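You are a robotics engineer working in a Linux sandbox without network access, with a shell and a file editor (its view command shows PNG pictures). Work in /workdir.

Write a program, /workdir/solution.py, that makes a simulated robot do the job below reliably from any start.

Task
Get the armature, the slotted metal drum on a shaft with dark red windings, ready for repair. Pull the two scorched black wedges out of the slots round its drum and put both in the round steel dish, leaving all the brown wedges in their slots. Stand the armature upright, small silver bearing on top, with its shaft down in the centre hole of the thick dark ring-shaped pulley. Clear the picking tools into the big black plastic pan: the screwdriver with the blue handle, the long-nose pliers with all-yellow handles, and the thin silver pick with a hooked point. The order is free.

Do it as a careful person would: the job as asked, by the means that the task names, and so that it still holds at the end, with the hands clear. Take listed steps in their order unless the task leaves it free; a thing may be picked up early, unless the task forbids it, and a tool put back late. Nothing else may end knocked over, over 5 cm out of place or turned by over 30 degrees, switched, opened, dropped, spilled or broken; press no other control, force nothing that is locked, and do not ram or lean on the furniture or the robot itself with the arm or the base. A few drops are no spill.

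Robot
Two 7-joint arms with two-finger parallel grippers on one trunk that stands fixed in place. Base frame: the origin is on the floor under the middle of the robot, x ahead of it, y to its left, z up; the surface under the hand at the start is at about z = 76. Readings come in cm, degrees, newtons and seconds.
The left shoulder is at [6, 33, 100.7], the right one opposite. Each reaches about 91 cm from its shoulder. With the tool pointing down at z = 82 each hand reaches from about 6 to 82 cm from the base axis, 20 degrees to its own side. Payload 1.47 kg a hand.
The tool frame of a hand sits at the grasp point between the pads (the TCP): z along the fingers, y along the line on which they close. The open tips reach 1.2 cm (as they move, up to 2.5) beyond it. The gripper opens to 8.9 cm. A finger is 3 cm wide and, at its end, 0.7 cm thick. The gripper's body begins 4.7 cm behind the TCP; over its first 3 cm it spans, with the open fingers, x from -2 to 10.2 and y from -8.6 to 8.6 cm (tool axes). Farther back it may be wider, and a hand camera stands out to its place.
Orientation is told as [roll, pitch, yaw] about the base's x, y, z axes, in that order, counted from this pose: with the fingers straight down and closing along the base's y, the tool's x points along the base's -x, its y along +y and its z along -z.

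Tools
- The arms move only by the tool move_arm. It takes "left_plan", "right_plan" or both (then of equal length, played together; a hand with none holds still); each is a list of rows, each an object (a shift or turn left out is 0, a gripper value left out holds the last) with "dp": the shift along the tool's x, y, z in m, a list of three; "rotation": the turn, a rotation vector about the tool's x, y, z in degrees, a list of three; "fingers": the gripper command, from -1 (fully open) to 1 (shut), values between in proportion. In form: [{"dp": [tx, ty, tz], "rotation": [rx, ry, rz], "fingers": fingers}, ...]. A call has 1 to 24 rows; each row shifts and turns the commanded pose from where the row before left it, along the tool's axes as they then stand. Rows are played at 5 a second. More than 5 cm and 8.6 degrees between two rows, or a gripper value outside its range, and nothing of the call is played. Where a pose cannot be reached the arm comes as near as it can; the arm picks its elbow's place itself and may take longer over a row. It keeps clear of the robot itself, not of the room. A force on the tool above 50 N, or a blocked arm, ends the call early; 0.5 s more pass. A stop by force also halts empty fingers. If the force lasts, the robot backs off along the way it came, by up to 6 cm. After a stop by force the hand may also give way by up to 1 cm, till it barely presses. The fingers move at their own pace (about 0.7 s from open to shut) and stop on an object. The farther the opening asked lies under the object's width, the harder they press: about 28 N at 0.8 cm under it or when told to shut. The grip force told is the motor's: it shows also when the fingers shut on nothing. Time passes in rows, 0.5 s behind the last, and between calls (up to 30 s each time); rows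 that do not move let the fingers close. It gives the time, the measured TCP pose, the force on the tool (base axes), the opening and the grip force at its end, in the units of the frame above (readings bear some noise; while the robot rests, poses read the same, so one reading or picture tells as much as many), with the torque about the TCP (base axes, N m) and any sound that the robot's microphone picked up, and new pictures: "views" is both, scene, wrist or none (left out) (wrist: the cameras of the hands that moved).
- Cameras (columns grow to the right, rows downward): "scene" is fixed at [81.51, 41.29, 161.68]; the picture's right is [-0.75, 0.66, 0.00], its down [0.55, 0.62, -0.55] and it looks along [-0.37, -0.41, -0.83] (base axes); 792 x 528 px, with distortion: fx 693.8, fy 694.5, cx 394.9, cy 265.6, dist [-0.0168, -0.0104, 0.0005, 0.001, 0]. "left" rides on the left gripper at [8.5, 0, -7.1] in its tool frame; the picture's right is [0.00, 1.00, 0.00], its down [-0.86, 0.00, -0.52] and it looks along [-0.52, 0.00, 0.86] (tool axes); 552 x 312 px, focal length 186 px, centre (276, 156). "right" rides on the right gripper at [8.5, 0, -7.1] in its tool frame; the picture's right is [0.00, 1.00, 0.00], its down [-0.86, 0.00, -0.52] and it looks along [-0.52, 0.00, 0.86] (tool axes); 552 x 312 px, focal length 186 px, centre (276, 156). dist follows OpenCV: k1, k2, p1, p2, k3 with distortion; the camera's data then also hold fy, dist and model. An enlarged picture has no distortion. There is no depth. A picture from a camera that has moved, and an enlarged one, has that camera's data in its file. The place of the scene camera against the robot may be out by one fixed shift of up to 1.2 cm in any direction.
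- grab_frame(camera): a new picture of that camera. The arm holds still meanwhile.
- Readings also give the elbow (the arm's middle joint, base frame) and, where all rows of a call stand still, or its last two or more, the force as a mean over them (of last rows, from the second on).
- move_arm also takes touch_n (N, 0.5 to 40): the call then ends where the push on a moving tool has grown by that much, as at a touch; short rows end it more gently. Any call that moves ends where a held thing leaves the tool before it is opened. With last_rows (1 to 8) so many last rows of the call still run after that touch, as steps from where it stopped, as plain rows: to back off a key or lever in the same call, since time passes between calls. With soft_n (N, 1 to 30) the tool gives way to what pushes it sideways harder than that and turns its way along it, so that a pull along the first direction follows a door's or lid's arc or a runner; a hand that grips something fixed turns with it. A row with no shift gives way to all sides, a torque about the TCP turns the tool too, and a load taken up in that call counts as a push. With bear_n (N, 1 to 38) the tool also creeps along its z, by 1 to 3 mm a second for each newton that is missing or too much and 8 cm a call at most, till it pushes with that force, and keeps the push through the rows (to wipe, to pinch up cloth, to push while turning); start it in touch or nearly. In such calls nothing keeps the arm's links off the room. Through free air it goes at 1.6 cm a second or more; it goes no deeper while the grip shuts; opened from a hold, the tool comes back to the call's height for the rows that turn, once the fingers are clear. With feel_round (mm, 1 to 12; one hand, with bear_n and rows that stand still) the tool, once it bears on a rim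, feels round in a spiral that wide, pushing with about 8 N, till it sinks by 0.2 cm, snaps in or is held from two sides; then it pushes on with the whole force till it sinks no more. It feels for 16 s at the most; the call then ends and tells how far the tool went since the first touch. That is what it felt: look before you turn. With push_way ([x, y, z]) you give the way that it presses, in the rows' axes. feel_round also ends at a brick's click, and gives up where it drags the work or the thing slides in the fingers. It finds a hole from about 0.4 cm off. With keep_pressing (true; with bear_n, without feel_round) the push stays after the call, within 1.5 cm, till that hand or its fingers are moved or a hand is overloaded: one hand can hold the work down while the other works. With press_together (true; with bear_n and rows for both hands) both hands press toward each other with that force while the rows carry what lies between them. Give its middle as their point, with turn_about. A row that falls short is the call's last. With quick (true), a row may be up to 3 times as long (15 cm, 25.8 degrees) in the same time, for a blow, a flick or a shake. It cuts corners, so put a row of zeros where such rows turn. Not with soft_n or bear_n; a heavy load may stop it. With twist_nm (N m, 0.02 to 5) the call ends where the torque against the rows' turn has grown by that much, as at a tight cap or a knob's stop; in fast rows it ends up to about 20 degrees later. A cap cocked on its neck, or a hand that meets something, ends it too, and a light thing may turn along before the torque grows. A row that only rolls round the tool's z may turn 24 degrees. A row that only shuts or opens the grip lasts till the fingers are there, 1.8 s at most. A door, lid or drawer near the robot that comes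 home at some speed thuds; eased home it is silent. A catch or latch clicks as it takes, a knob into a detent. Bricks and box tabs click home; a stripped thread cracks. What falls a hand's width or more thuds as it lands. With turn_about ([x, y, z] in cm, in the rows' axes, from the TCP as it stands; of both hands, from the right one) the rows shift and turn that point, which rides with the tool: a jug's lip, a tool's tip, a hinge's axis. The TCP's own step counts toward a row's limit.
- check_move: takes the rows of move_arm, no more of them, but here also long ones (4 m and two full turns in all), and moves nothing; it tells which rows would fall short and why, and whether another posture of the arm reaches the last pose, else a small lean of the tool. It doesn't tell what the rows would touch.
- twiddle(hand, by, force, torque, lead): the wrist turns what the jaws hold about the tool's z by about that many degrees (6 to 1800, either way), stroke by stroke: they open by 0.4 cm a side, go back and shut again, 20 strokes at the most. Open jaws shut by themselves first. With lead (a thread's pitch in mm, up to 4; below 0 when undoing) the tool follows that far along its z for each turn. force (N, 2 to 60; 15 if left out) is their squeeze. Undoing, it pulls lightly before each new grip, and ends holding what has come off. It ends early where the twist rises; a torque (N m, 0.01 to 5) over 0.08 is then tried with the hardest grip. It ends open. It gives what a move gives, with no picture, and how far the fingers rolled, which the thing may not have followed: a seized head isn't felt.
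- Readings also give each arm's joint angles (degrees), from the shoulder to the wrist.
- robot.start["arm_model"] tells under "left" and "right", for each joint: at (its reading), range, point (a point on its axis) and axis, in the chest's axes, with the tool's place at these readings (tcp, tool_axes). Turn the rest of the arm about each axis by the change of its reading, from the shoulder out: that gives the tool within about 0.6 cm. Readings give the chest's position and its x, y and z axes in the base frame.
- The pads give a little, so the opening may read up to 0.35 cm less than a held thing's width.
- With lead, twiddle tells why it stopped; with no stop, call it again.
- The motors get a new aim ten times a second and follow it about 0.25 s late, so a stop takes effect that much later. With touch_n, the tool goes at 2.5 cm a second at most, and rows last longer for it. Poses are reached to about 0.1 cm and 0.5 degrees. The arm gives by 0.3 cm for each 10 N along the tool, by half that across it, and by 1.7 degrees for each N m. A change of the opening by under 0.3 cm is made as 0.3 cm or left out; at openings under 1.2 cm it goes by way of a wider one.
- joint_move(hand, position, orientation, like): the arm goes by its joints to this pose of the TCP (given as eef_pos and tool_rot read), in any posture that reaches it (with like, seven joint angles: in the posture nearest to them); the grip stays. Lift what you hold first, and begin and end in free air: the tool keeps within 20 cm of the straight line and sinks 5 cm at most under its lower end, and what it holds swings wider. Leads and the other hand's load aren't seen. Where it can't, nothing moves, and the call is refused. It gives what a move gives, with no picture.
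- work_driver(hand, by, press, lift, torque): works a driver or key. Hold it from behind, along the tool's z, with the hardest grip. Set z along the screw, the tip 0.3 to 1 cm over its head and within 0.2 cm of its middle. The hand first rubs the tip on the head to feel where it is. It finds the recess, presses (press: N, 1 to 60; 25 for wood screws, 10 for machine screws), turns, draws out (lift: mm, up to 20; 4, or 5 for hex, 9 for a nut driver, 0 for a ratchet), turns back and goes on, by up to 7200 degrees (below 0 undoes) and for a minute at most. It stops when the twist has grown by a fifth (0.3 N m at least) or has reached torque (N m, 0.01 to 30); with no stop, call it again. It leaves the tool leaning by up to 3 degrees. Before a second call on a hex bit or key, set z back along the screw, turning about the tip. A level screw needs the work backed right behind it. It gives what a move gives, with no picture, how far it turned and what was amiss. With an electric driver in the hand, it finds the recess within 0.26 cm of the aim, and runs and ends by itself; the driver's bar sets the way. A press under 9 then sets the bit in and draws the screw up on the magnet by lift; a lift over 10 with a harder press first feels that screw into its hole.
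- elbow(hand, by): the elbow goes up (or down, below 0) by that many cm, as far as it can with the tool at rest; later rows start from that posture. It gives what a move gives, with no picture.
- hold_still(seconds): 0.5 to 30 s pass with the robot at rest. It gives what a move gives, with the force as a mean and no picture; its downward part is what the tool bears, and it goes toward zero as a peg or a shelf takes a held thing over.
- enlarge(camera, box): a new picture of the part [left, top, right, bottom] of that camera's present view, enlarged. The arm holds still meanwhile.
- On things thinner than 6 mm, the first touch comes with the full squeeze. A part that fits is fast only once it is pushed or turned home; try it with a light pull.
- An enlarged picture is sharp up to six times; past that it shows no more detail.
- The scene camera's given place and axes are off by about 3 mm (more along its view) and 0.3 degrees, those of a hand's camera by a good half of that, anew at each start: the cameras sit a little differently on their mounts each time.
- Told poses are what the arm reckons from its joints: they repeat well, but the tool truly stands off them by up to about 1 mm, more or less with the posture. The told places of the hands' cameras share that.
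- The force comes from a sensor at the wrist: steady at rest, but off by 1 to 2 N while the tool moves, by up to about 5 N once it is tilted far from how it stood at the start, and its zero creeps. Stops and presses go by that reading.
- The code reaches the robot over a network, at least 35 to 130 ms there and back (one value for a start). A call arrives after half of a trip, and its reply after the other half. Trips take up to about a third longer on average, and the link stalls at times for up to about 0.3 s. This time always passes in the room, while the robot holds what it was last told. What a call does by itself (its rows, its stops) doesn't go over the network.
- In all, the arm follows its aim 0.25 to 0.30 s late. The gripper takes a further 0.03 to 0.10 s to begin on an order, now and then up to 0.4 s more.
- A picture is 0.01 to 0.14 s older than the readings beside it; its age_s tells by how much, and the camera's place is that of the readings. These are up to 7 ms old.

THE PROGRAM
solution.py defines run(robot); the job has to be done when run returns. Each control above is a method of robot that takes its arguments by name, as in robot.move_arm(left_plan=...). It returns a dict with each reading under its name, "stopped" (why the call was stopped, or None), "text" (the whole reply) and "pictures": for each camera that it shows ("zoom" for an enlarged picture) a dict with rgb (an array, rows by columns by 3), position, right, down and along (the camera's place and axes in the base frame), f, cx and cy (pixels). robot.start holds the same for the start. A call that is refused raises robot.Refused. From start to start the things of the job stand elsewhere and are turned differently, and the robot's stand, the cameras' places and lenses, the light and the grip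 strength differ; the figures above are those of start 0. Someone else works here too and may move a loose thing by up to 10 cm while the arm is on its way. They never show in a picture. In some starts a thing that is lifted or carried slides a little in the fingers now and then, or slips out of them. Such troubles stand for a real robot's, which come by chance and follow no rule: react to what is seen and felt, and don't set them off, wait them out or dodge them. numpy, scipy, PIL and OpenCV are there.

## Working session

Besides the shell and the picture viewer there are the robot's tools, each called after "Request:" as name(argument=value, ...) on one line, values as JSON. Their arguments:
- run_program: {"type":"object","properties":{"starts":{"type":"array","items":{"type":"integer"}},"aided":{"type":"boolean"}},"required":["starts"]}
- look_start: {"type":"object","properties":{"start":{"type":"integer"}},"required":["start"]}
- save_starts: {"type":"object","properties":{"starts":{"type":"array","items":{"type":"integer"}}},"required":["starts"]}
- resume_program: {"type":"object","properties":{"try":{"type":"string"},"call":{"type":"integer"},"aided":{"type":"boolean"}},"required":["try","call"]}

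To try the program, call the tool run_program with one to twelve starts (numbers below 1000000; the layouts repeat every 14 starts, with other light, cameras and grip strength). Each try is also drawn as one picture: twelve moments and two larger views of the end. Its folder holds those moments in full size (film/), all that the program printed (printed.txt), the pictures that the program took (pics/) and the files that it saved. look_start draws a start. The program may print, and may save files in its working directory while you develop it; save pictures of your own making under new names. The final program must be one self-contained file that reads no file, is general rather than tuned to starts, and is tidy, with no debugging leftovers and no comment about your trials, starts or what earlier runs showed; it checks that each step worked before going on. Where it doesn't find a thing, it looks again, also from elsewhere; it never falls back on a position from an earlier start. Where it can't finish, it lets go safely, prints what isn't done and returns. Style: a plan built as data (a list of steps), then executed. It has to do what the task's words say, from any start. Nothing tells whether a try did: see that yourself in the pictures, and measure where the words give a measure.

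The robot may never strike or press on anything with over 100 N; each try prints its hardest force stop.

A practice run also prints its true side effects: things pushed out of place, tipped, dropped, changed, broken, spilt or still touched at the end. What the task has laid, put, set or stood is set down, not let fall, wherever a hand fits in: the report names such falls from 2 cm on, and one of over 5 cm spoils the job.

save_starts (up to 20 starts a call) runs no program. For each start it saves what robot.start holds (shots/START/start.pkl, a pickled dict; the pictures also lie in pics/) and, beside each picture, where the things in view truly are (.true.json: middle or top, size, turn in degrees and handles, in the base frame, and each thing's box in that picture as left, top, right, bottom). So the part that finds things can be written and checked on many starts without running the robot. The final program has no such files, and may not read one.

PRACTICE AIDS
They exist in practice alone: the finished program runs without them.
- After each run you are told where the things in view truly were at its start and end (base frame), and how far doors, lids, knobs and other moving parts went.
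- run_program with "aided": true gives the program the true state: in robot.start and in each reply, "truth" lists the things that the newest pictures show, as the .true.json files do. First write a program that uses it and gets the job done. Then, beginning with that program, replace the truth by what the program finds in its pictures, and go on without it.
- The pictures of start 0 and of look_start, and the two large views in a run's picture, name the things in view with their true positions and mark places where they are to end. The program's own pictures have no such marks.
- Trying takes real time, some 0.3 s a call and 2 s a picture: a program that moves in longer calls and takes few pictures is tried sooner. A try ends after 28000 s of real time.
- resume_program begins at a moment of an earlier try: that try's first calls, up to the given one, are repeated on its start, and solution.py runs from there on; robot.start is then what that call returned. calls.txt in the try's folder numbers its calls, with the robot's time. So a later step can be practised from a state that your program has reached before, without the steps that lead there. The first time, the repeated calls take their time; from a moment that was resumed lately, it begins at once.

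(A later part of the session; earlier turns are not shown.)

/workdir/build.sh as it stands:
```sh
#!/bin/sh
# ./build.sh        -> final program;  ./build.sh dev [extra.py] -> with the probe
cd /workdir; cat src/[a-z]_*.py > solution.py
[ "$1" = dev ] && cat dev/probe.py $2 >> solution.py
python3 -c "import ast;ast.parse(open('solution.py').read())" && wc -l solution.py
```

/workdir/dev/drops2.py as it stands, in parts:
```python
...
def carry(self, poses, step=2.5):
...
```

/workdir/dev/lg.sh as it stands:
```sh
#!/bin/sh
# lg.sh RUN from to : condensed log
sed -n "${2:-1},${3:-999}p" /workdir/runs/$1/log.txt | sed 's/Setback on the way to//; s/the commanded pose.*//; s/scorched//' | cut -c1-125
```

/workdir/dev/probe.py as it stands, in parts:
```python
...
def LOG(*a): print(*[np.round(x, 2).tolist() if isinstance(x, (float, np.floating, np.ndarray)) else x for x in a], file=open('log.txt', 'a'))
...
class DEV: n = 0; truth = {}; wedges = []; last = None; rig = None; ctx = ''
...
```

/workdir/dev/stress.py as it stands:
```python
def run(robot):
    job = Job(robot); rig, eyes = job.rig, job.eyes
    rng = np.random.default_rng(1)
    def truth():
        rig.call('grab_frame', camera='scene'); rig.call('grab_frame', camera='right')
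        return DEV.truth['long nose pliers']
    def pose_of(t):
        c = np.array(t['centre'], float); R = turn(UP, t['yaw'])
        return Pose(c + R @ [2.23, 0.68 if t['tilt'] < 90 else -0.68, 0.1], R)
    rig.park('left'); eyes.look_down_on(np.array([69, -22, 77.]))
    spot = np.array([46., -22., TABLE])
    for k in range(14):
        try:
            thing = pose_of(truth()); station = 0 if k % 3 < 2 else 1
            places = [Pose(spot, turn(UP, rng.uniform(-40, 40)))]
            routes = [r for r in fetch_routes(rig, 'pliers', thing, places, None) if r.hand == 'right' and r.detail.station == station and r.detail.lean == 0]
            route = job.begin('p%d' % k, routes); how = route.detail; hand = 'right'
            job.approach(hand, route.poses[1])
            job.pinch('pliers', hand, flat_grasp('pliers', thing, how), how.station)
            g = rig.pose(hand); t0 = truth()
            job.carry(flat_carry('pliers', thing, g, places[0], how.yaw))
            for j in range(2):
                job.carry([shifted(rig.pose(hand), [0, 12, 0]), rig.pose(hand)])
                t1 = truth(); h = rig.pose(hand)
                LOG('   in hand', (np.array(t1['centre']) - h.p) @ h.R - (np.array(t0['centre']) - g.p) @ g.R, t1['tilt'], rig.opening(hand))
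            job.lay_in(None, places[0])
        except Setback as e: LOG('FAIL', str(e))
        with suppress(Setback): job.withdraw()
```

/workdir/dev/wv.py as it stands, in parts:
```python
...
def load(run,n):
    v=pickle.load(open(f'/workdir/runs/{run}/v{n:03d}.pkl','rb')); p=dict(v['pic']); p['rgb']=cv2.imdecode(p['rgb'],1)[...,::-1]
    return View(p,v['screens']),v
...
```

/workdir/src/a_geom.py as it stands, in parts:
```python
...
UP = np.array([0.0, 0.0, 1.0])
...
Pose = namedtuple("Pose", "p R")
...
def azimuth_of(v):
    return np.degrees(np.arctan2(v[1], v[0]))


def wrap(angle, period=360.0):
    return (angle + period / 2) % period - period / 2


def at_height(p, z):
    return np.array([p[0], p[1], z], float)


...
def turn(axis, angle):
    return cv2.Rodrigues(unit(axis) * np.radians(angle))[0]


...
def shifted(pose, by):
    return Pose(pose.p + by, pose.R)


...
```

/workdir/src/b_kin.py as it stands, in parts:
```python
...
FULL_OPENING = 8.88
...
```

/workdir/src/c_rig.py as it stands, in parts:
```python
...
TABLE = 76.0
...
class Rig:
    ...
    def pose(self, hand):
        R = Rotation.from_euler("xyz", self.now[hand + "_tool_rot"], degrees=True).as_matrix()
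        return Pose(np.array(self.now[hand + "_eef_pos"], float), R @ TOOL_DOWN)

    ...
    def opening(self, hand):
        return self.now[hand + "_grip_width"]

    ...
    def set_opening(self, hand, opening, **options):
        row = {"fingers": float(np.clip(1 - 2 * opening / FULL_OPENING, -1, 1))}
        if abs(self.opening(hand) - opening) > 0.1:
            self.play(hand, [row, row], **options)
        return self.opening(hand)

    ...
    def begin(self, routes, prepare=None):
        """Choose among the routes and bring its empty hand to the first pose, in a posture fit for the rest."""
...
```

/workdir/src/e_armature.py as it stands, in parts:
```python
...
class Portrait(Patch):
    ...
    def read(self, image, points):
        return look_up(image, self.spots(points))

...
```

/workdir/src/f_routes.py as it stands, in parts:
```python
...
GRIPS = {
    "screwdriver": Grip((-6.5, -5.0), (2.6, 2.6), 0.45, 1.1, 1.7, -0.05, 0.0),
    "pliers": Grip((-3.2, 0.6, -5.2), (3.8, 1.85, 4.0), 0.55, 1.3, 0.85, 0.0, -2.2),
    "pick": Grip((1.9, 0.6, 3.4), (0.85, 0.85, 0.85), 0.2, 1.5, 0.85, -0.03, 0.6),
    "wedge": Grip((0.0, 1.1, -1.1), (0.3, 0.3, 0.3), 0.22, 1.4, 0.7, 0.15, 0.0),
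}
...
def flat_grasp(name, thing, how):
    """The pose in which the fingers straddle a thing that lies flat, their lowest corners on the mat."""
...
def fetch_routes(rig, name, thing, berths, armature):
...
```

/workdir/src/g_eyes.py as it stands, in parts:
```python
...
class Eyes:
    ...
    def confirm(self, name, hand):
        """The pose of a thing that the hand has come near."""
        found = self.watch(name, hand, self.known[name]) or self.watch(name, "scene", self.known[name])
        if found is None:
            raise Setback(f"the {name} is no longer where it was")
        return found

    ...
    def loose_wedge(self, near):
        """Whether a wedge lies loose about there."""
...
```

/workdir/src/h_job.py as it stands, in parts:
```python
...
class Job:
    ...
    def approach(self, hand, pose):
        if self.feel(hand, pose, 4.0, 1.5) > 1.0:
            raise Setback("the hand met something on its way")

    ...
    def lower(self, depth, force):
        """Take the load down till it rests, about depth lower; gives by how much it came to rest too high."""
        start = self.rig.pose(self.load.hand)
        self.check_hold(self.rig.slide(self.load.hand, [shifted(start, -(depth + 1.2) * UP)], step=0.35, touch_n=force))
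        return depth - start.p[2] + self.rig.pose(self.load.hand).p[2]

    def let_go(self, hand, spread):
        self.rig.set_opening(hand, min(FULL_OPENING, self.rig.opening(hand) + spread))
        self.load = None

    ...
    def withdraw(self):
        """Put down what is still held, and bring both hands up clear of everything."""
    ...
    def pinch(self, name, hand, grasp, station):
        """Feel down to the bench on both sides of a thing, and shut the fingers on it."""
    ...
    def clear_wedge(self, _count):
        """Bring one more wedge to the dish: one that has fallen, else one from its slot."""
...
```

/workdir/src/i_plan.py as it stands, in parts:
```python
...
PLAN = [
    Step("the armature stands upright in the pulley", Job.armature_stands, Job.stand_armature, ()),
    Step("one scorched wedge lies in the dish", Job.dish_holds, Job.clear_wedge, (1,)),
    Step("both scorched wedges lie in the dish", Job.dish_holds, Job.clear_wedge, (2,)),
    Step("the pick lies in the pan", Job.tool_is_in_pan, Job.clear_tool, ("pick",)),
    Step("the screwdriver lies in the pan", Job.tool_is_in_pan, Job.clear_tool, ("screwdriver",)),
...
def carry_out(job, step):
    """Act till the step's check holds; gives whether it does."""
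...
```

Request:
run_program(starts=[85,77], aided=true)

```text
start 85: the program ran to its end; ended at 451 s after 289 calls; force stops 0; side effects: none; picture: runs/021_start85/film.png
truly, at the start (base frame, cm): scorched slot wedge middle [64.1, 0.1, 83.7], turned -132.0 degrees; steel parts dish middle [31.1, -40.3, 78.1], turned -18.0 degrees; scorched slot wedge middle [61.6, 2.0, 83.3], turned -132.0 degrees; armature middle [62.7, 0.2, 80.2], turned -132.0 degrees; pulley bore top [75.2, 3.1, 76.8], turned -90.0 degrees; screwdriver middle [67.0, -20.1, 77.8], turned 17.0 degrees; drain pan middle [30.7, -9.6, 78.9], turned -2.0 degrees; long nose pliers middle [69.5, -24.1, 77.0], turned 14.0 degrees; hook pick middle [59.7, 6.9, 76.9], turned -32.0 degrees; compressor shaft middle [57.6, 20.4, 87.8], turned to -0.0 degrees (shut 0.0, open 360.0); armature bearing middle [60.4, -2.4, 82.9], turned to -0.0 degrees (shut 0.0, open 360.0); socket wrench middle [53.4, 10.0, 76.8], turned 4.0 degrees; compressor middle [58.0, 21.1, 82.0], turned -90.0 degrees; extension bar middle [61.4, -5.6, 77.0], turned -164.0 degrees; deep socket middle [64.2, -9.5, 77.3], turned -129.0 degrees; long nose pliers handle middle [68.2, -22.8, 77.0], turned to 0.0 degrees (shut 0.0, open 32.0)
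truly, at the end (base frame, cm): scorched slot wedge middle [64.1, 0.1, 83.7], turned -132.0 degrees; steel parts dish middle [31.1, -40.3, 78.1], turned -18.0 degrees; scorched slot wedge middle [61.6, 2.0, 83.3], turned -132.0 degrees; armature middle [62.7, 0.2, 80.2], turned -132.0 degrees; pulley bore top [75.2, 3.1, 76.8], turned -90.0 degrees; screwdriver middle [66.8, -19.8, 77.8], turned 20.0 degrees; drain pan middle [30.7, -9.6, 78.9], turned -2.0 degrees; long nose pliers middle [46.3, -22.7, 76.5], turned 22.0 degrees; hook pick middle [59.7, 6.9, 76.9], turned -32.0 degrees; long nose pliers handle middle [44.8, -21.5, 76.5], turned to 0.0 degrees (shut 0.0, open 32.0); armature bearing middle [60.4, -2.4, 82.9], turned to -0.0 degrees (shut 0.0, open 360.0); deep socket middle [64.2, -9.5, 77.3], turned -129.0 degrees; extension bar middle [61.4, -5.6, 77.0], turned -164.0 degrees; slot wedge middle [65.7, -0.7, 81.8], turned -132.0 degrees; slot wedge middle [65.4, 0.2, 82.4], turned -132.0 degrees; puller tip middle [70.3, -8.5, 77.4], slid to -0.0 (shut -5.0, open 2.0)
truly, parts that move: compressor shaft turns from 0 (shut) to 360 (open) degrees: -0 at the start, -0 to -0 on the way, -0 at the end; armature bearing turns from 0 (shut) to 360 (open) degrees: -0 at the start, -0 to -0 on the way, -0 at the end; long nose pliers handle turns from 0 (shut) to 32 (open) degrees: 0 at the start, 0 to 0 on the way, 0 at the end; puller tip slides from -50 (shut) to 20 (open) mm: -0 at the start, -0 to -0 on the way, -0 at the end; puller right jaw turns from -8 (shut) to 30 (open) degrees: -0 at the start, -0 to -0 on the way, -0 at the end; puller screw turns from 0 (shut) to 360 (open) degrees: -0 at the start, -0 to -0 on the way, -0 at the end

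start 77: the program ran to its end; ended at 542 s after 259 calls; force stops 0; side effects: none; picture: runs/021_start77/film.png
truly, at the start (base frame, cm): scorched slot wedge middle [64.1, 0.1, 83.7], turned -132.0 degrees; steel parts dish middle [38.5, -24.5, 78.1], turned -83.0 degrees; scorched slot wedge middle [61.6, 2.0, 83.3], turned -132.0 degrees; armature middle [62.7, 0.2, 80.2], turned -132.0 degrees; pulley bore top [75.2, 3.1, 76.8], turned -90.0 degrees; screwdriver middle [67.0, -20.1, 77.8], turned 17.0 degrees; drain pan middle [30.8, 20.9, 78.9], turned -163.0 degrees; long nose pliers middle [69.5, -24.1, 77.0], turned 14.0 degrees; hook pick middle [59.7, 6.9, 76.9], turned -32.0 degrees; compressor shaft middle [57.6, 20.4, 87.8], turned to -0.0 degrees (shut 0.0, open 360.0); compressor middle [58.0, 21.1, 82.0], turned -90.0 degrees; socket wrench middle [53.4, 10.0, 76.8], turned 4.0 degrees; armature bearing middle [60.4, -2.4, 82.9], turned to -0.0 degrees (shut 0.0, open 360.0); slot wedge middle [64.2, 1.8, 82.9], turned -132.0 degrees; cold chisel middle [62.9, 13.3, 77.0], turned 1.0 degrees; wire scrap middle [54.5, -1.6, 76.6], turned -82.0 degrees
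truly, at the end (base frame, cm): scorched slot wedge middle [64.1, 0.1, 83.7], turned -132.0 degrees; steel parts dish middle [38.5, -24.5, 78.1], turned -83.0 degrees; scorched slot wedge middle [61.6, 2.0, 83.3], turned -132.0 degrees; armature middle [62.7, 0.2, 80.2], turned -132.0 degrees; pulley bore top [75.2, 3.1, 76.8], turned -90.0 degrees; screwdriver middle [66.8, -19.8, 77.8], turned 21.0 degrees; drain pan middle [30.8, 20.9, 78.9], turned -163.0 degrees; long nose pliers middle [43.1, -12.0, 76.5], turned 18.0 degrees; hook pick middle [59.7, 6.9, 76.9], turned -32.0 degrees; long nose pliers handle middle [42.7, -13.9, 76.5], turned to -0.0 degrees (shut 0.0, open 32.0); armature bearing middle [60.4, -2.4, 82.9], turned to -0.0 degrees (shut 0.0, open 360.0); wire scrap middle [54.5, -1.6, 76.6], turned -82.0 degrees; extension bar middle [61.4, -5.6, 77.0], turned -164.0 degrees; slot wedge middle [64.2, 1.8, 82.9], turned -132.0 degrees; deep socket middle [64.2, -9.5, 77.3], turned -129.0 degrees; socket wrench middle [53.4, 10.0, 76.8], turned 4.0 degrees
truly, parts that move: compressor shaft turns from 0 (shut) to 360 (open) degrees: -0 at the start, -0 to -0 on the way, -0 at the end; armature bearing turns from 0 (shut) to 360 (open) degrees: -0 at the start, -0 to -0 on the way, -0 at the end; long nose pliers handle turns from 0 (shut) to 32 (open) degrees: 0 at the start, 0 to 0.1 on the way, -0 at the end; puller tip slides from -50 (shut) to 20 (open) mm: -0 at the start, -0 to -0 on the way, -0 at the end; puller right jaw turns from -8 (shut) to 30 (open) degrees: -0 at the start, -0 to -0 on the way, -0 at the end; puller screw turns from 0 (shut) to 360 (open) degrees: -0 at the start, -0 to -0 on the way, -0 at the end
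```

```bash
cd /workdir; for s in 85 77; do dev/lg.sh 021_start$s | grep -v "~\|lower" | sed 's/ROUTE/\nR/; s/right//; s/the held thing//' | tr '\n' '|' | sed 's/||/\n/g' | tr -s ' ' | cut -c1-220; echo; done
```

```text
|R p0 (0, 0, 0, -13) t 12| feel 2.43 z 80.31|FAIL the fingers did not get down beside the pliers
R p1 (0, 0, 0, 22) t 28| feel 2.36 z 80.24|FAIL the fingers did not get down beside the pliers
R p2 (1, 0, 0, -42) t 43| feel 0.89 z 78.98| clasp 2.07 N 28.2| in hand [-0.05, -0.16, 0.01] 2 2.05| in hand [-0.05, -0.05, 0.02] 2 2.05
R p3 (0, 0, 0, 67) t 79| feel 0.39 z 78.26| clasp 3.96 N 28.0| in hand [-0.48, 0.07, 0.06] 4 3.84| in hand [-0.48, 0.06, 0.1] 4 3.84
R p4 (0, 0, 0, -50) t 114| feel 0.4 z 78.27| clasp 3.91 N 27.7| in hand [-0.01, 0.02, -0.04] 0 3.91| in hand [0.02, -0.0, -0.07] 0 3.91
R p5 (1, 0, 0, 9) t 150| feel 0.38 z 78.48| clasp 2.12 N 28.2| in hand [-0.02, -0.04, -0.03] 1 2.12| in hand [0.03, -0.06, -0.02] 1 2.12
R p6 (0, 0, 0, 35) t 185| feel 0.42 z 78.28| clasp 3.91 N 27.7| in hand [0.02, 0.02, -0.02] 0 3.91| in hand [-0.03, -0.01, 0.03] 0 3.91
R p7 (0, 0, 0, -32) t 220| feel 0.39 z 78.27|FAIL the fingers closed to 0.00 cm, not on something 3.8 cm wide
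R p8 (1, 0, 0, 47) t 243| feel 0.16 z 85.08| feel 0.4 z 78.49| clasp 2.16 N 28.1| in hand [-0.28, -0.02, 0.19] 6 1.96| in hand [-0.36, -0.05, 0.16] 9 1.91
R p9 (0, 0, 0, -40) t 278| feel 0.4 z 78.27| clasp 3.96 N 27.7| in hand [-0.08, -0.01, 0.04] 0 3.96| in hand [-0.04, 0.03, 0.02] 0 3.96
R p10 (0, 0, 0, 58) t 313| feel 0.38 z 78.25| clasp 3.91 N 27.7| in hand [0.03, 0.01, -0.0] 0 3.91| in hand [-0.47, -0.04, 0.11] 4 3.8
R p11 (1, 0, 0, -16) t 349| feel 0.39 z 78.48| clasp 2.07 N 28.1| in hand [-0.15, 0.03, 0.07] 2 2.07| in hand [-0.2, -0.01, 0.07] 4 2.0
R p12 (0, 0, 0, -14) t 383| feel 0.39 z 78.26| clasp 3.96 N 27.9| in hand [-0.0, -0.03, -0.06] 0 3.96| in hand [-0.05, 0.08, -0.07] 0 3.96
R p13 (0, 0, 0, 37) t 418| feel 0.39 z 78.25| clasp 3.91 N 28.0| in hand [0.01, 0.04, -0.06] 0 3.91| in hand [0.0, 0.08, -0.07] 0 3.91|

|R p0 (0, 0, 0, -13) t 12| feel 2.5 z 80.38|FAIL the fingers did not get down beside the pliers
R p1 (0, 0, 0, 22) t 29| feel 2.36 z 80.24|FAIL the fingers did not get down beside the pliers
R p2 (1, 0, 0, -42) t 45| feel 0.9 z 78.99| clasp 2.15 N 27.7| STOP stopped in row 4 ( hand): left the tool; |FAIL the pliers slipped out of the fingers
R p3 (0, 0, 0, 28) t 68| feel 1.6 z 79.47|FAIL the fingers did not get down beside the pliers
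R p4 (0, 0, 0, -23) t 88| feel 2.11 z 79.99|FAIL the fingers did not get down beside the pliers
R p5 (1, 0, 0, -14) t 104| feel 0.89 z 78.98| clasp 2.11 N 27.9| in hand [0.03, -0.01, 0.1] 1 2.11| STOP stopped in row 9 ( hand): left the tool; |FAIL the pliers slipped out of the fingers
R p6 (0, 0, 0, 33) t 135| feel 0.4 z 78.28| clasp 3.93 N 27.3| in hand [-0.01, 0.05, -0.01] 180 3.93| in hand [-0.48, -0.08, 0.15] 176 3.8|FAIL the pliers did not come down where it should| feel 0.94 z 78.44
R p7 (0, 0, 0, -1) t 206| feel 0.4 z 78.27| clasp 3.93 N 27.6| in hand [0.01, -0.09, 0.01] 180 3.93| in hand [-0.22, -0.17, -0.02] 178 3.83|FAIL the pliers did not come down where it should| STOP stopped in row 13 ( hand
R p8 (1, 0, 0, -21) t 254| feel 0.44 z 78.51|FAIL the fingers closed to 0.00 cm, not on something 1.85 cm wide
R p9 (0, 0, 0, -124) t 277| feel 0.42 z 78.3| clasp 3.96 N 27.9| in hand [-0.37, 0.06, 0.07] 3 3.83| in hand [-0.34, -0.01, 0.06] 3 3.83|FAIL the pliers did not come down where it should| feel 0.95 z 78.45
R p10 (0, 0, 0, -64) t 355| feel 0.39 z 78.26| clasp 3.93 N 27.6| STOP stopped in row 10 ( hand): left the tool; |FAIL the pliers slipped out of the fingers
R p11 (1, 0, 0, -57) t 378| feel 0.4 z 78.49| clasp 2.15 N 27.9| in hand [-0.08, 0.0, 0.02] 0 2.15| in hand [-0.12, -0.04, 0.03] 1 2.15|FAIL the pliers did not come down where it should| feel 1.05 z 78.55
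R p12 (0, 0, 0, -71) t 448| feel 0.41 z 78.28| clasp 3.93 N 28.2| in hand [0.04, 0.06, -0.02] 0 3.93| in hand [0.07, 0.1, -0.02] 0 3.93|FAIL the pliers did not come down where it should| feel 0.96 z 78.46
R p13 (0, 0, 0, -34) t 518| feel 0.45 z 78.28| clasp 3.96 N 28.0| STOP stopped in row 6 ( hand): left the tool; |FAIL the pliers slipped out of the fingers|
```

```bash
cd /workdir; python3 - <<'E'
s=open('dev/stress.py').read()
s=s.replace("spot = np.array([46., -22., TABLE])","spot = np.array([44., -4., TABLE]); GRIPS['pliers'] = GRIPS['pliers']._replace(stations=(-5.4, 1.0, -5.2), widths=(4.1, 1.85, 4.1))")
s=s.replace("station = 0 if k % 3 < 2 else 1","station = 1 if k == 0 or k % 4 == 3 or thing.p[0] > 62 else 0").replace("range(14)","range(24)")
open('dev/stress.py','w').write(s)
E
./build.sh dev dev/stress.py
```

```text
1872 solution.py
```

Request:
run_program(starts=[77], aided=true)

```text
start 77: the program ran to its end; ended at 853 s after 530 calls; force stops 0; side effects: none; picture: runs/022_start77/film.png
truly, at the start (base frame, cm): scorched slot wedge middle [64.1, 0.1, 83.7], turned -132.0 degrees; steel parts dish middle [38.5, -24.5, 78.1], turned -83.0 degrees; scorched slot wedge middle [61.6, 2.0, 83.3], turned -132.0 degrees; armature middle [62.7, 0.2, 80.2], turned -132.0 degrees; pulley bore top [75.2, 3.1, 76.8], turned -90.0 degrees; screwdriver middle [67.0, -20.1, 77.8], turned 17.0 degrees; drain pan middle [30.8, 20.9, 78.9], turned -163.0 degrees; long nose pliers middle [69.5, -24.1, 77.0], turned 14.0 degrees; hook pick middle [59.7, 6.9, 76.9], turned -32.0 degrees; compressor shaft middle [57.6, 20.4, 87.8], turned to -0.0 degrees (shut 0.0, open 360.0); compressor middle [58.0, 21.1, 82.0], turned -90.0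 degrees; socket wrench middle [53.4, 10.0, 76.8], turned 4.0 degrees; armature bearing middle [60.4, -2.4, 82.9], turned to -0.0 degrees (shut 0.0, open 360.0); slot wedge middle [64.2, 1.8, 82.9], turned -132.0 degrees; cold chisel middle [62.9, 13.3, 77.0], turned 1.0 degrees; wire scrap middle [54.5, -1.6, 76.6], turned -82.0 degrees
truly, at the end (base frame, cm): scorched slot wedge middle [64.1, 0.1, 83.7], turned -132.0 degrees; steel parts dish middle [38.5, -24.5, 78.1], turned -83.0 degrees; scorched slot wedge middle [61.6, 2.0, 83.3], turned -132.0 degrees; armature middle [62.7, 0.2, 80.2], turned -132.0 degrees; pulley bore top [75.2, 3.1, 76.8], turned -90.0 degrees; screwdriver middle [67.0, -20.1, 77.8], turned 17.0 degrees; drain pan middle [30.8, 20.9, 78.9], turned -163.0 degrees; long nose pliers middle [44.2, -4.8, 76.5], turned 36.0 degrees; hook pick middle [59.7, 6.9, 76.9], turned -32.0 degrees; armature bearing middle [60.4, -2.4, 82.9], turned to -0.0 degrees (shut 0.0, open 360.0); long nose pliers handle middle [42.5, -4.0, 76.5], turned to -0.0 degrees (shut 0.0, open 32.0); wire scrap middle [54.5, -1.6, 76.6], turned -82.0 degrees; slot wedge middle [64.2, 1.8, 82.9], turned -132.0 degrees; socket wrench middle [53.4, 10.0, 76.8], turned 4.0 degrees; extension bar middle [61.4, -5.6, 77.0], turned -164.0 degrees; compressor shaft middle [57.6, 20.4, 87.8], turned to -0.0 degrees (shut 0.0, open 360.0)
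truly, parts that move: compressor shaft turns from 0 (shut) to 360 (open) degrees: -0 at the start, -0 to -0 on the way, -0 at the end; armature bearing turns from 0 (shut) to 360 (open) degrees: -0 at the start, -0 to -0 on the way, -0 at the end; long nose pliers handle turns from 0 (shut) to 32 (open) degrees: 0 at the start, 0 to 2.7 on the way, -0 at the end; puller tip slides from -50 (shut) to 20 (open) mm: -0 at the start, -0 to -0 on the way, -0 at the end; puller right jaw turns from -8 (shut) to 30 (open) degrees: -0 at the start, -0 to -0 on the way, -0 at the end; puller screw turns from 0 (shut) to 360 (open) degrees: -0 at the start, -0 to -0 on the way, -0 at the end
```

```bash
cd /workdir; for s in 77; do dev/lg.sh 022_start$s | grep -v "~\|lower" | sed 's/ROUTE/\nR/; s/right//; s/the held thing//' | tr '\n' '|' | sed 's/||/\n/g' | tr -s ' ' | cut -c1-220; echo; done
```

```text
|R p0 (1, 0, 0, -13) t 12| feel 0.91 z 79.0| clasp 1.85 N 28.0| in hand [-0.04, -0.1, 0.05] 2 1.85| STOP stopped in row 4 ( hand): left the tool; |FAIL the pliers slipped out of the fingers
R p1 (0, 0, 0, 41) t 43| feel 0.42 z 78.23| clasp 4.39 N 27.1| in hand [-0.05, 0.01, 0.03] 0 4.39| in hand [0.04, 0.01, -0.0] 0 4.39
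R p2 (0, 0, 0, -63) t 81| feel 0.42 z 78.25| clasp 4.39 N 27.7| in hand [0.07, -0.1, -0.02] 0 4.39| in hand [0.11, 0.01, 0.03] 0 4.39
R p3 (1, 0, 0, 65) t 119| feel 0.42 z 78.51| clasp 1.88 N 27.8| in hand [-0.03, -0.07, 0.01] 2 1.85| in hand [0.03, -0.03, 0.04] 2 1.85
R p4 (0, 0, 0, -48) t 156| feel 0.4 z 78.22| clasp 4.39 N 28.1| in hand [0.06, 0.02, 0.02] 0 4.39| in hand [0.07, 0.04, -0.06] 0 4.39
R p5 (0, 0, 0, 9) t 194| feel 0.44 z 78.26| clasp 4.39 N 28.0| in hand [0.01, 0.01, 0.02] 0 4.39| in hand [-0.01, -0.03, -0.02] 0 4.39
R p6 (0, 0, 0, 31) t 230| feel 0.43 z 78.26| clasp 4.39 N 27.4| in hand [-0.02, -0.0, 0.02] 0 4.39| in hand [-0.06, -0.01, 0.04] 0 4.39
R p7 (1, 0, 0, -33) t 266| feel 0.4 z 78.5| clasp 1.91 N 27.7| in hand [-0.04, 0.05, -0.03] 1 1.88| in hand [-0.05, -0.02, 0.01] 1 1.88
R p8 (0, 0, 0, 14) t 304| feel 0.43 z 78.25| clasp 4.39 N 28.1| in hand [-0.04, -0.01, -0.04] 0 4.39| in hand [0.0, 0.04, -0.06] 0 4.39
R p9 (0, 0, 0, -43) t 340| feel 0.43 z 78.26| clasp 4.39 N 27.9| in hand [0.02, -0.02, 0.03] 0 4.39| in hand [0.04, -0.02, -0.01] 0 4.39
R p10 (0, 0, 0, 58) t 377| feel 0.43 z 78.26| clasp 4.39 N 27.3| STOP stopped in row 5 ( hand): left the tool; |FAIL the pliers slipped out of the fingers
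R p11 (1, 0, 0, 40) t 399| feel 0.41 z 78.5| clasp 1.88 N 28.3| in hand [-0.11, -0.02, 0.06] 2 1.85| in hand [-0.07, -0.08, 0.11] 2 1.85
R p12 (0, 0, 0, -14) t 436| feel 0.41 z 78.22| clasp 4.39 N 27.9| in hand [0.05, 0.14, 0.05] 0 4.39| in hand [0.04, -0.02, 0.03] 0 4.39
R p13 (0, 0, 0, 37) t 473| feel 0.44 z 78.27| clasp 4.39 N 27.9| in hand [-0.05, -0.0, 0.33] 4 4.39| in hand [-0.04, -0.05, 0.29] 4 4.39
R p14 (0, 0, 0, -38) t 510| feel 0.43 z 78.26| clasp 4.39 N 27.6| in hand [0.03, 0.08, 0.31] 4 4.39| in hand [0.04, -0.01, 0.31] 5 4.39| STOP stopped in row 12 ( hand): left the tool; |FAIL the pliers slipped out of the 
R p15 (1, 0, 0, 28) t 544| feel 0.39 z 78.47| clasp 1.85 N 27.6| in hand [0.03, 0.06, 0.0] 1 1.85| in hand [-0.0, -0.03, 0.07] 1 1.85
R p16 (0, 0, 0, -22) t 580| feel 0.43 z 78.24| clasp 4.39 N 27.8| in hand [-0.02, 0.03, 0.04] 0 4.39| STOP stopped in row 10 ( hand): left the tool; |FAIL the pliers slipped out of the fingers
R p17 (0, 0, 0, 17) t 611| feel 0.43 z 78.24| clasp 4.39 N 27.9| in hand [0.02, -0.01, -0.03] 0 4.39| in hand [0.01, 0.02, 0.06] 0 4.39
R p18 (0, 0, 0, -16) t 648| feel 0.45 z 78.27| clasp 4.39 N 27.9| in hand [-0.04, 0.05, 0.03] 1 4.39| in hand [-0.03, -0.05, 0.05] 0 4.39
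R p19 (1, 0, 0, 3) t 684| feel 0.41 z 78.5| clasp 1.88 N 28.0| in hand [0.01, -0.08, 0.03] 1 1.85| in hand [0.04, -0.04, -0.0] 1 1.85
R p20 (0, 0, 0, 41) t 720| feel 0.44 z 78.25| clasp 4.39 N 28.1| in hand [0.11, -0.02, 0.01] 1 4.39| in hand [0.08, -0.04, 0.06] 0 4.39
R p21 (0, 0, 0, -39) t 758| feel 0.46 z 78.29| clasp 4.39 N 27.8| in hand [0.07, 0.04, -0.01] 0 4.39| in hand [0.1, 0.03, -0.01] 0 4.39
R p22 (0, 0, 0, 17) t 794| feel 0.41 z 78.24| clasp 4.39 N 27.7| STOP stopped in row 10 ( hand): left the tool; |FAIL the pliers slipped out of the fingers
R p23 (1, 0, 0, 29) t 819| feel 0.39 z 78.48| clasp 1.88 N 27.3| in hand [0.01, -0.09, -0.05] 0 1.88| in hand [-0.19, 0.05, 0.19] 6 1.72|
```

```bash
cd /workdir; cat > dev/stress_w.py <<'E'

def run(robot):
    job = Job(robot); rig, eyes = job.rig, job.eyes
    carry_out(job, PLAN[0])
    spot = np.array([47., -6., TABLE])
    _lay = Job.lay_in
    def lay(self, holder, berth):
        here = rig.pose(self.load.hand); self.carry([Pose(at_height(spot, here.p[2]), here.R)]); _lay(self, None, Pose(spot, berth.R))
    Job.lay_in = lay
    job.clear_wedge(1); job.withdraw(); Job.lay_in = _lay
    base = GRIPS['wedge']; res = {}
    for k, (rep, lean, press, spread) in enumerate(itertools.product(range(3), (0, 18, 28), (0.0, 0.15, 0.35), (1.4,))):
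        try:
            GRIPS['wedge'] = base._replace(press=press, spread=spread)
            if k == 0: assert eyes.loose_wedge(spot)
            thing = eyes.known['wedge']; hand = 'right'
            places = [Pose(spot, turn(UP, y)) for y in (0, 180)]
            routes = [r for r in fetch_routes(rig, 'wedge', thing, places, None) if r.hand == 'right' and r.detail.station == 0 and r.detail.lean == lean]
            route = job.begin('p%d' % k, routes); how = route.detail
            rig.set_opening(hand, FULL_OPENING); job.approach(hand, route.poses[1])
            seen = eyes.confirm('wedge', hand)
            swivel = wrap(azimuth_of(seen.R[:, 0]) - azimuth_of(thing.R[:, 0]), 180); thing = Pose(seen.p, turn(UP, swivel) @ thing.R)
            LOG('TRY', lean, press, min(DEV.wedges, key=lambda w: w['centre'][2])['centre'])
            job.pinch('wedge', hand, flat_grasp('wedge', thing, how), 0)
            g = rig.pose(hand)
            job.carry([shifted(g, 2 * UP), shifted(g, [0, 10, 2]), shifted(g, 2 * UP)])
            LOG('HELD', rig.opening(hand))
            job.lower(2, 1.5); job.let_go(hand, 1.4)
        except Setback as e: LOG('FAIL', str(e)[:30])
        with suppress(Setback): job.withdraw()
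        eyes.loose_wedge(eyes.known['wedge'].p)
E
./build.sh dev dev/stress_w.py
```

```text
1874 solution.py
```

Request:
run_program(starts=[77], aided=true)

```text
start 77: the program ran to its end; ended at 935 s after 619 calls; force stops 0; side effects: none; picture: runs/023_start77/film.png
truly, at the start (base frame, cm): scorched slot wedge middle [64.1, 0.1, 83.7], turned -132.0 degrees; steel parts dish middle [38.5, -24.5, 78.1], turned -83.0 degrees; scorched slot wedge middle [61.6, 2.0, 83.3], turned -132.0 degrees; armature middle [62.7, 0.2, 80.2], turned -132.0 degrees; pulley bore top [75.2, 3.1, 76.8], turned -90.0 degrees; screwdriver middle [67.0, -20.1, 77.8], turned 17.0 degrees; drain pan middle [30.8, 20.9, 78.9], turned -163.0 degrees; long nose pliers middle [69.5, -24.1, 77.0], turned 14.0 degrees; hook pick middle [59.7, 6.9, 76.9], turned -32.0 degrees; compressor shaft middle [57.6, 20.4, 87.8], turned to -0.0 degrees (shut 0.0, open 360.0); compressor middle [58.0, 21.1, 82.0], turned -90.0 degrees; socket wrench middle [53.4, 10.0, 76.8], turned 4.0 degrees; armature bearing middle [60.4, -2.4, 82.9], turned to -0.0 degrees (shut 0.0, open 360.0); slot wedge middle [64.2, 1.8, 82.9], turned -132.0 degrees; cold chisel middle [62.9, 13.3, 77.0], turned 1.0 degrees; wire scrap middle [54.5, -1.6, 76.6], turned -82.0 degrees
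truly, at the end (base frame, cm): scorched slot wedge middle [71.6, 2.0, 83.7], turned 27.0 degrees; steel parts dish middle [38.5, -24.5, 78.1], turned -83.0 degrees; scorched slot wedge middle [50.3, 9.8, 76.1], turned -117.0 degrees; armature middle [75.0, 2.6, 82.3], turned 27.0 degrees; pulley bore top [75.2, 3.1, 76.8], turned -90.0 degrees; screwdriver middle [67.0, -20.1, 77.8], turned 17.0 degrees; drain pan middle [30.8, 20.9, 78.9], turned -163.0 degrees; long nose pliers middle [69.5, -24.1, 77.0], turned 14.0 degrees; hook pick middle [59.7, 6.9, 76.9], turned -32.0 degrees; compressor shaft middle [57.6, 20.4, 87.8], turned to -0.0 degrees (shut 0.0, open 360.0); socket wrench middle [53.1, 10.2, 76.8], turned -1.0 degrees; wire scrap middle [54.5, -1.6, 76.6], turned -82.0 degrees; compressor middle [58.0, 21.1, 82.0], turned -90.0 degrees; cold chisel middle [62.9, 13.3, 77.0], turned 1.0 degrees; extension bar middle [61.4, -5.6, 77.0], turned -164.0 degrees; 8 mm spanner middle [66.1, 7.4, 76.7], turned 147.0 degrees
truly, parts that move: compressor shaft turns from 0 (shut) to 360 (open) degrees: -0 at the start, -0 to -0 on the way, -0 at the end; armature bearing turns from 0 (shut) to 360 (open) degrees: -0 at the start, -2 to -0 on the way, -2 at the end; long nose pliers handle turns from 0 (shut) to 32 (open) degrees: 0 at the start, 0 to 0 on the way, 0 at the end; puller tip slides from -50 (shut) to 20 (open) mm: -0 at the start, -0 to -0 on the way, -0 at the end; puller right jaw turns from -8 (shut) to 30 (open) degrees: -0 at the start, -0 to -0 on the way, -0 at the end; pulley bearing turns from 0 (shut) to 360 (open) degrees: -0 at the start, -0 to -0 on the way, 0 at the end; puller left jaw turns from -8 (shut) to 30 (open) degrees: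 -0 at the start, -0 to -0 on the way, -0 at the end
```

```bash
cd /workdir; dev/lg.sh 023_start77 | grep "TRY\|HELD\|FAIL\|clasp\|feel" | sed 's/TRY/\nT/; s/right//' | tr '\n' '|' | sed 's/||/\n/g' | tr -s ' ' | cut -c1-150 | sort -k2,2n -k3,3n -s
```

```text
T 0 0.0 [47.5, -5.7, 76.2]| feel 0.44 z 78.54| clasp 0.17 N 23.4|HELD 0.17
T 0 0.0 [47.5, -3.8, 76.1]| feel 0.43 z 78.53|FAIL the fingers closed to 0.00 cm,
T 0 0.0 [46.8, 8.5, 76.1]| feel 1.67 z 79.77|FAIL the fingers did not get down b
T 0 0.15 [47.6, -5.9, 76.1]| feel 0.45 z 78.55| clasp 0.4 N 25.1|HELD 0.4
T 0 0.15 [46.9, -3.6, 76.1]| feel 0.44 z 78.54| clasp 0.36 N 25.0|FAIL the wedge slipped out of the f|FAIL the wedge is no longer where i|FAIL the wed
T 0 0.15 [46.8, 8.5, 76.1]| feel 1.7 z 79.8|FAIL the fingers did not get down b
T 0 0.35 [47.6, -6.0, 76.1]| feel 0.44 z 78.54| clasp 0.4 N 25.1|HELD 0.4
T 0 0.35 [46.8, 8.5, 76.1]| feel 1.7 z 79.8|FAIL the fingers did not get down b
 clasp left 7.56 N 27.7| clasp left 2.28 N 27.9| feel 0.25 z 84.38| clasp 0.17 N 24.0
T 18 0.0 [47.5, -6.0, 76.1]| feel 0.43 z 78.87|FAIL the fingers closed to 0.00 cm,
T 18 0.0 [46.8, 8.5, 76.1]| feel 0.97 z 79.41|FAIL the fingers closed to 0.00 cm,
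T 18 0.15 [47.4, -5.6, 76.1]| feel 0.44 z 78.88|FAIL the fingers closed to 0.00 cm,
T 18 0.15 [47.7, -0.8, 76.1]| feel 0.46 z 78.9|FAIL the fingers closed to 0.00 cm,
T 18 0.15 [46.8, 8.5, 76.1]| feel 0.91 z 79.35|FAIL the fingers closed to 0.00 cm,
T 18 0.35 [47.0, -4.4, 76.1]| feel 0.43 z 78.87|FAIL the fingers closed to 0.00 cm,
T 18 0.35 [47.6, -0.7, 76.1]| feel 0.15 z 82.91| feel 0.45 z 78.89|FAIL the fingers closed to 0.00 cm,
T 18 0.35 [46.8, 8.5, 76.1]| feel 0.87 z 79.31|FAIL the fingers closed to 0.00 cm,
T 28 0.0 [46.8, -4.1, 76.1]| feel 0.42 z 78.93| clasp 0.4 N 25.4|HELD 0.4
T 28 0.0 [47.1, -0.5, 76.1]| feel 0.47 z 78.97|FAIL the fingers closed to 0.00 cm,
T 28 0.0 [46.8, 8.5, 76.1]| feel 0.45 z 78.96|FAIL the fingers closed to 0.00 cm,|FAIL the wedge is no longer where i|FAIL the wedge is no longer wher
T 28 0.15 [46.9, -4.1, 76.1]| feel 0.46 z 78.96|FAIL the fingers closed to 0.00 cm,
T 28 0.15 [46.7, -0.7, 76.1]| feel 0.47 z 78.96| clasp 0.36 N 24.7|HELD 0.36
T 28 0.35 [46.6, -3.6, 76.1]| feel 0.44 z 78.94|FAIL the fingers closed to 0.00 cm,
T 28 0.35 [46.7, -0.6, 76.1]| feel 0.44 z 78.95| clasp 0.36 N 25.0|FAIL the wedge slipped out of the f
```

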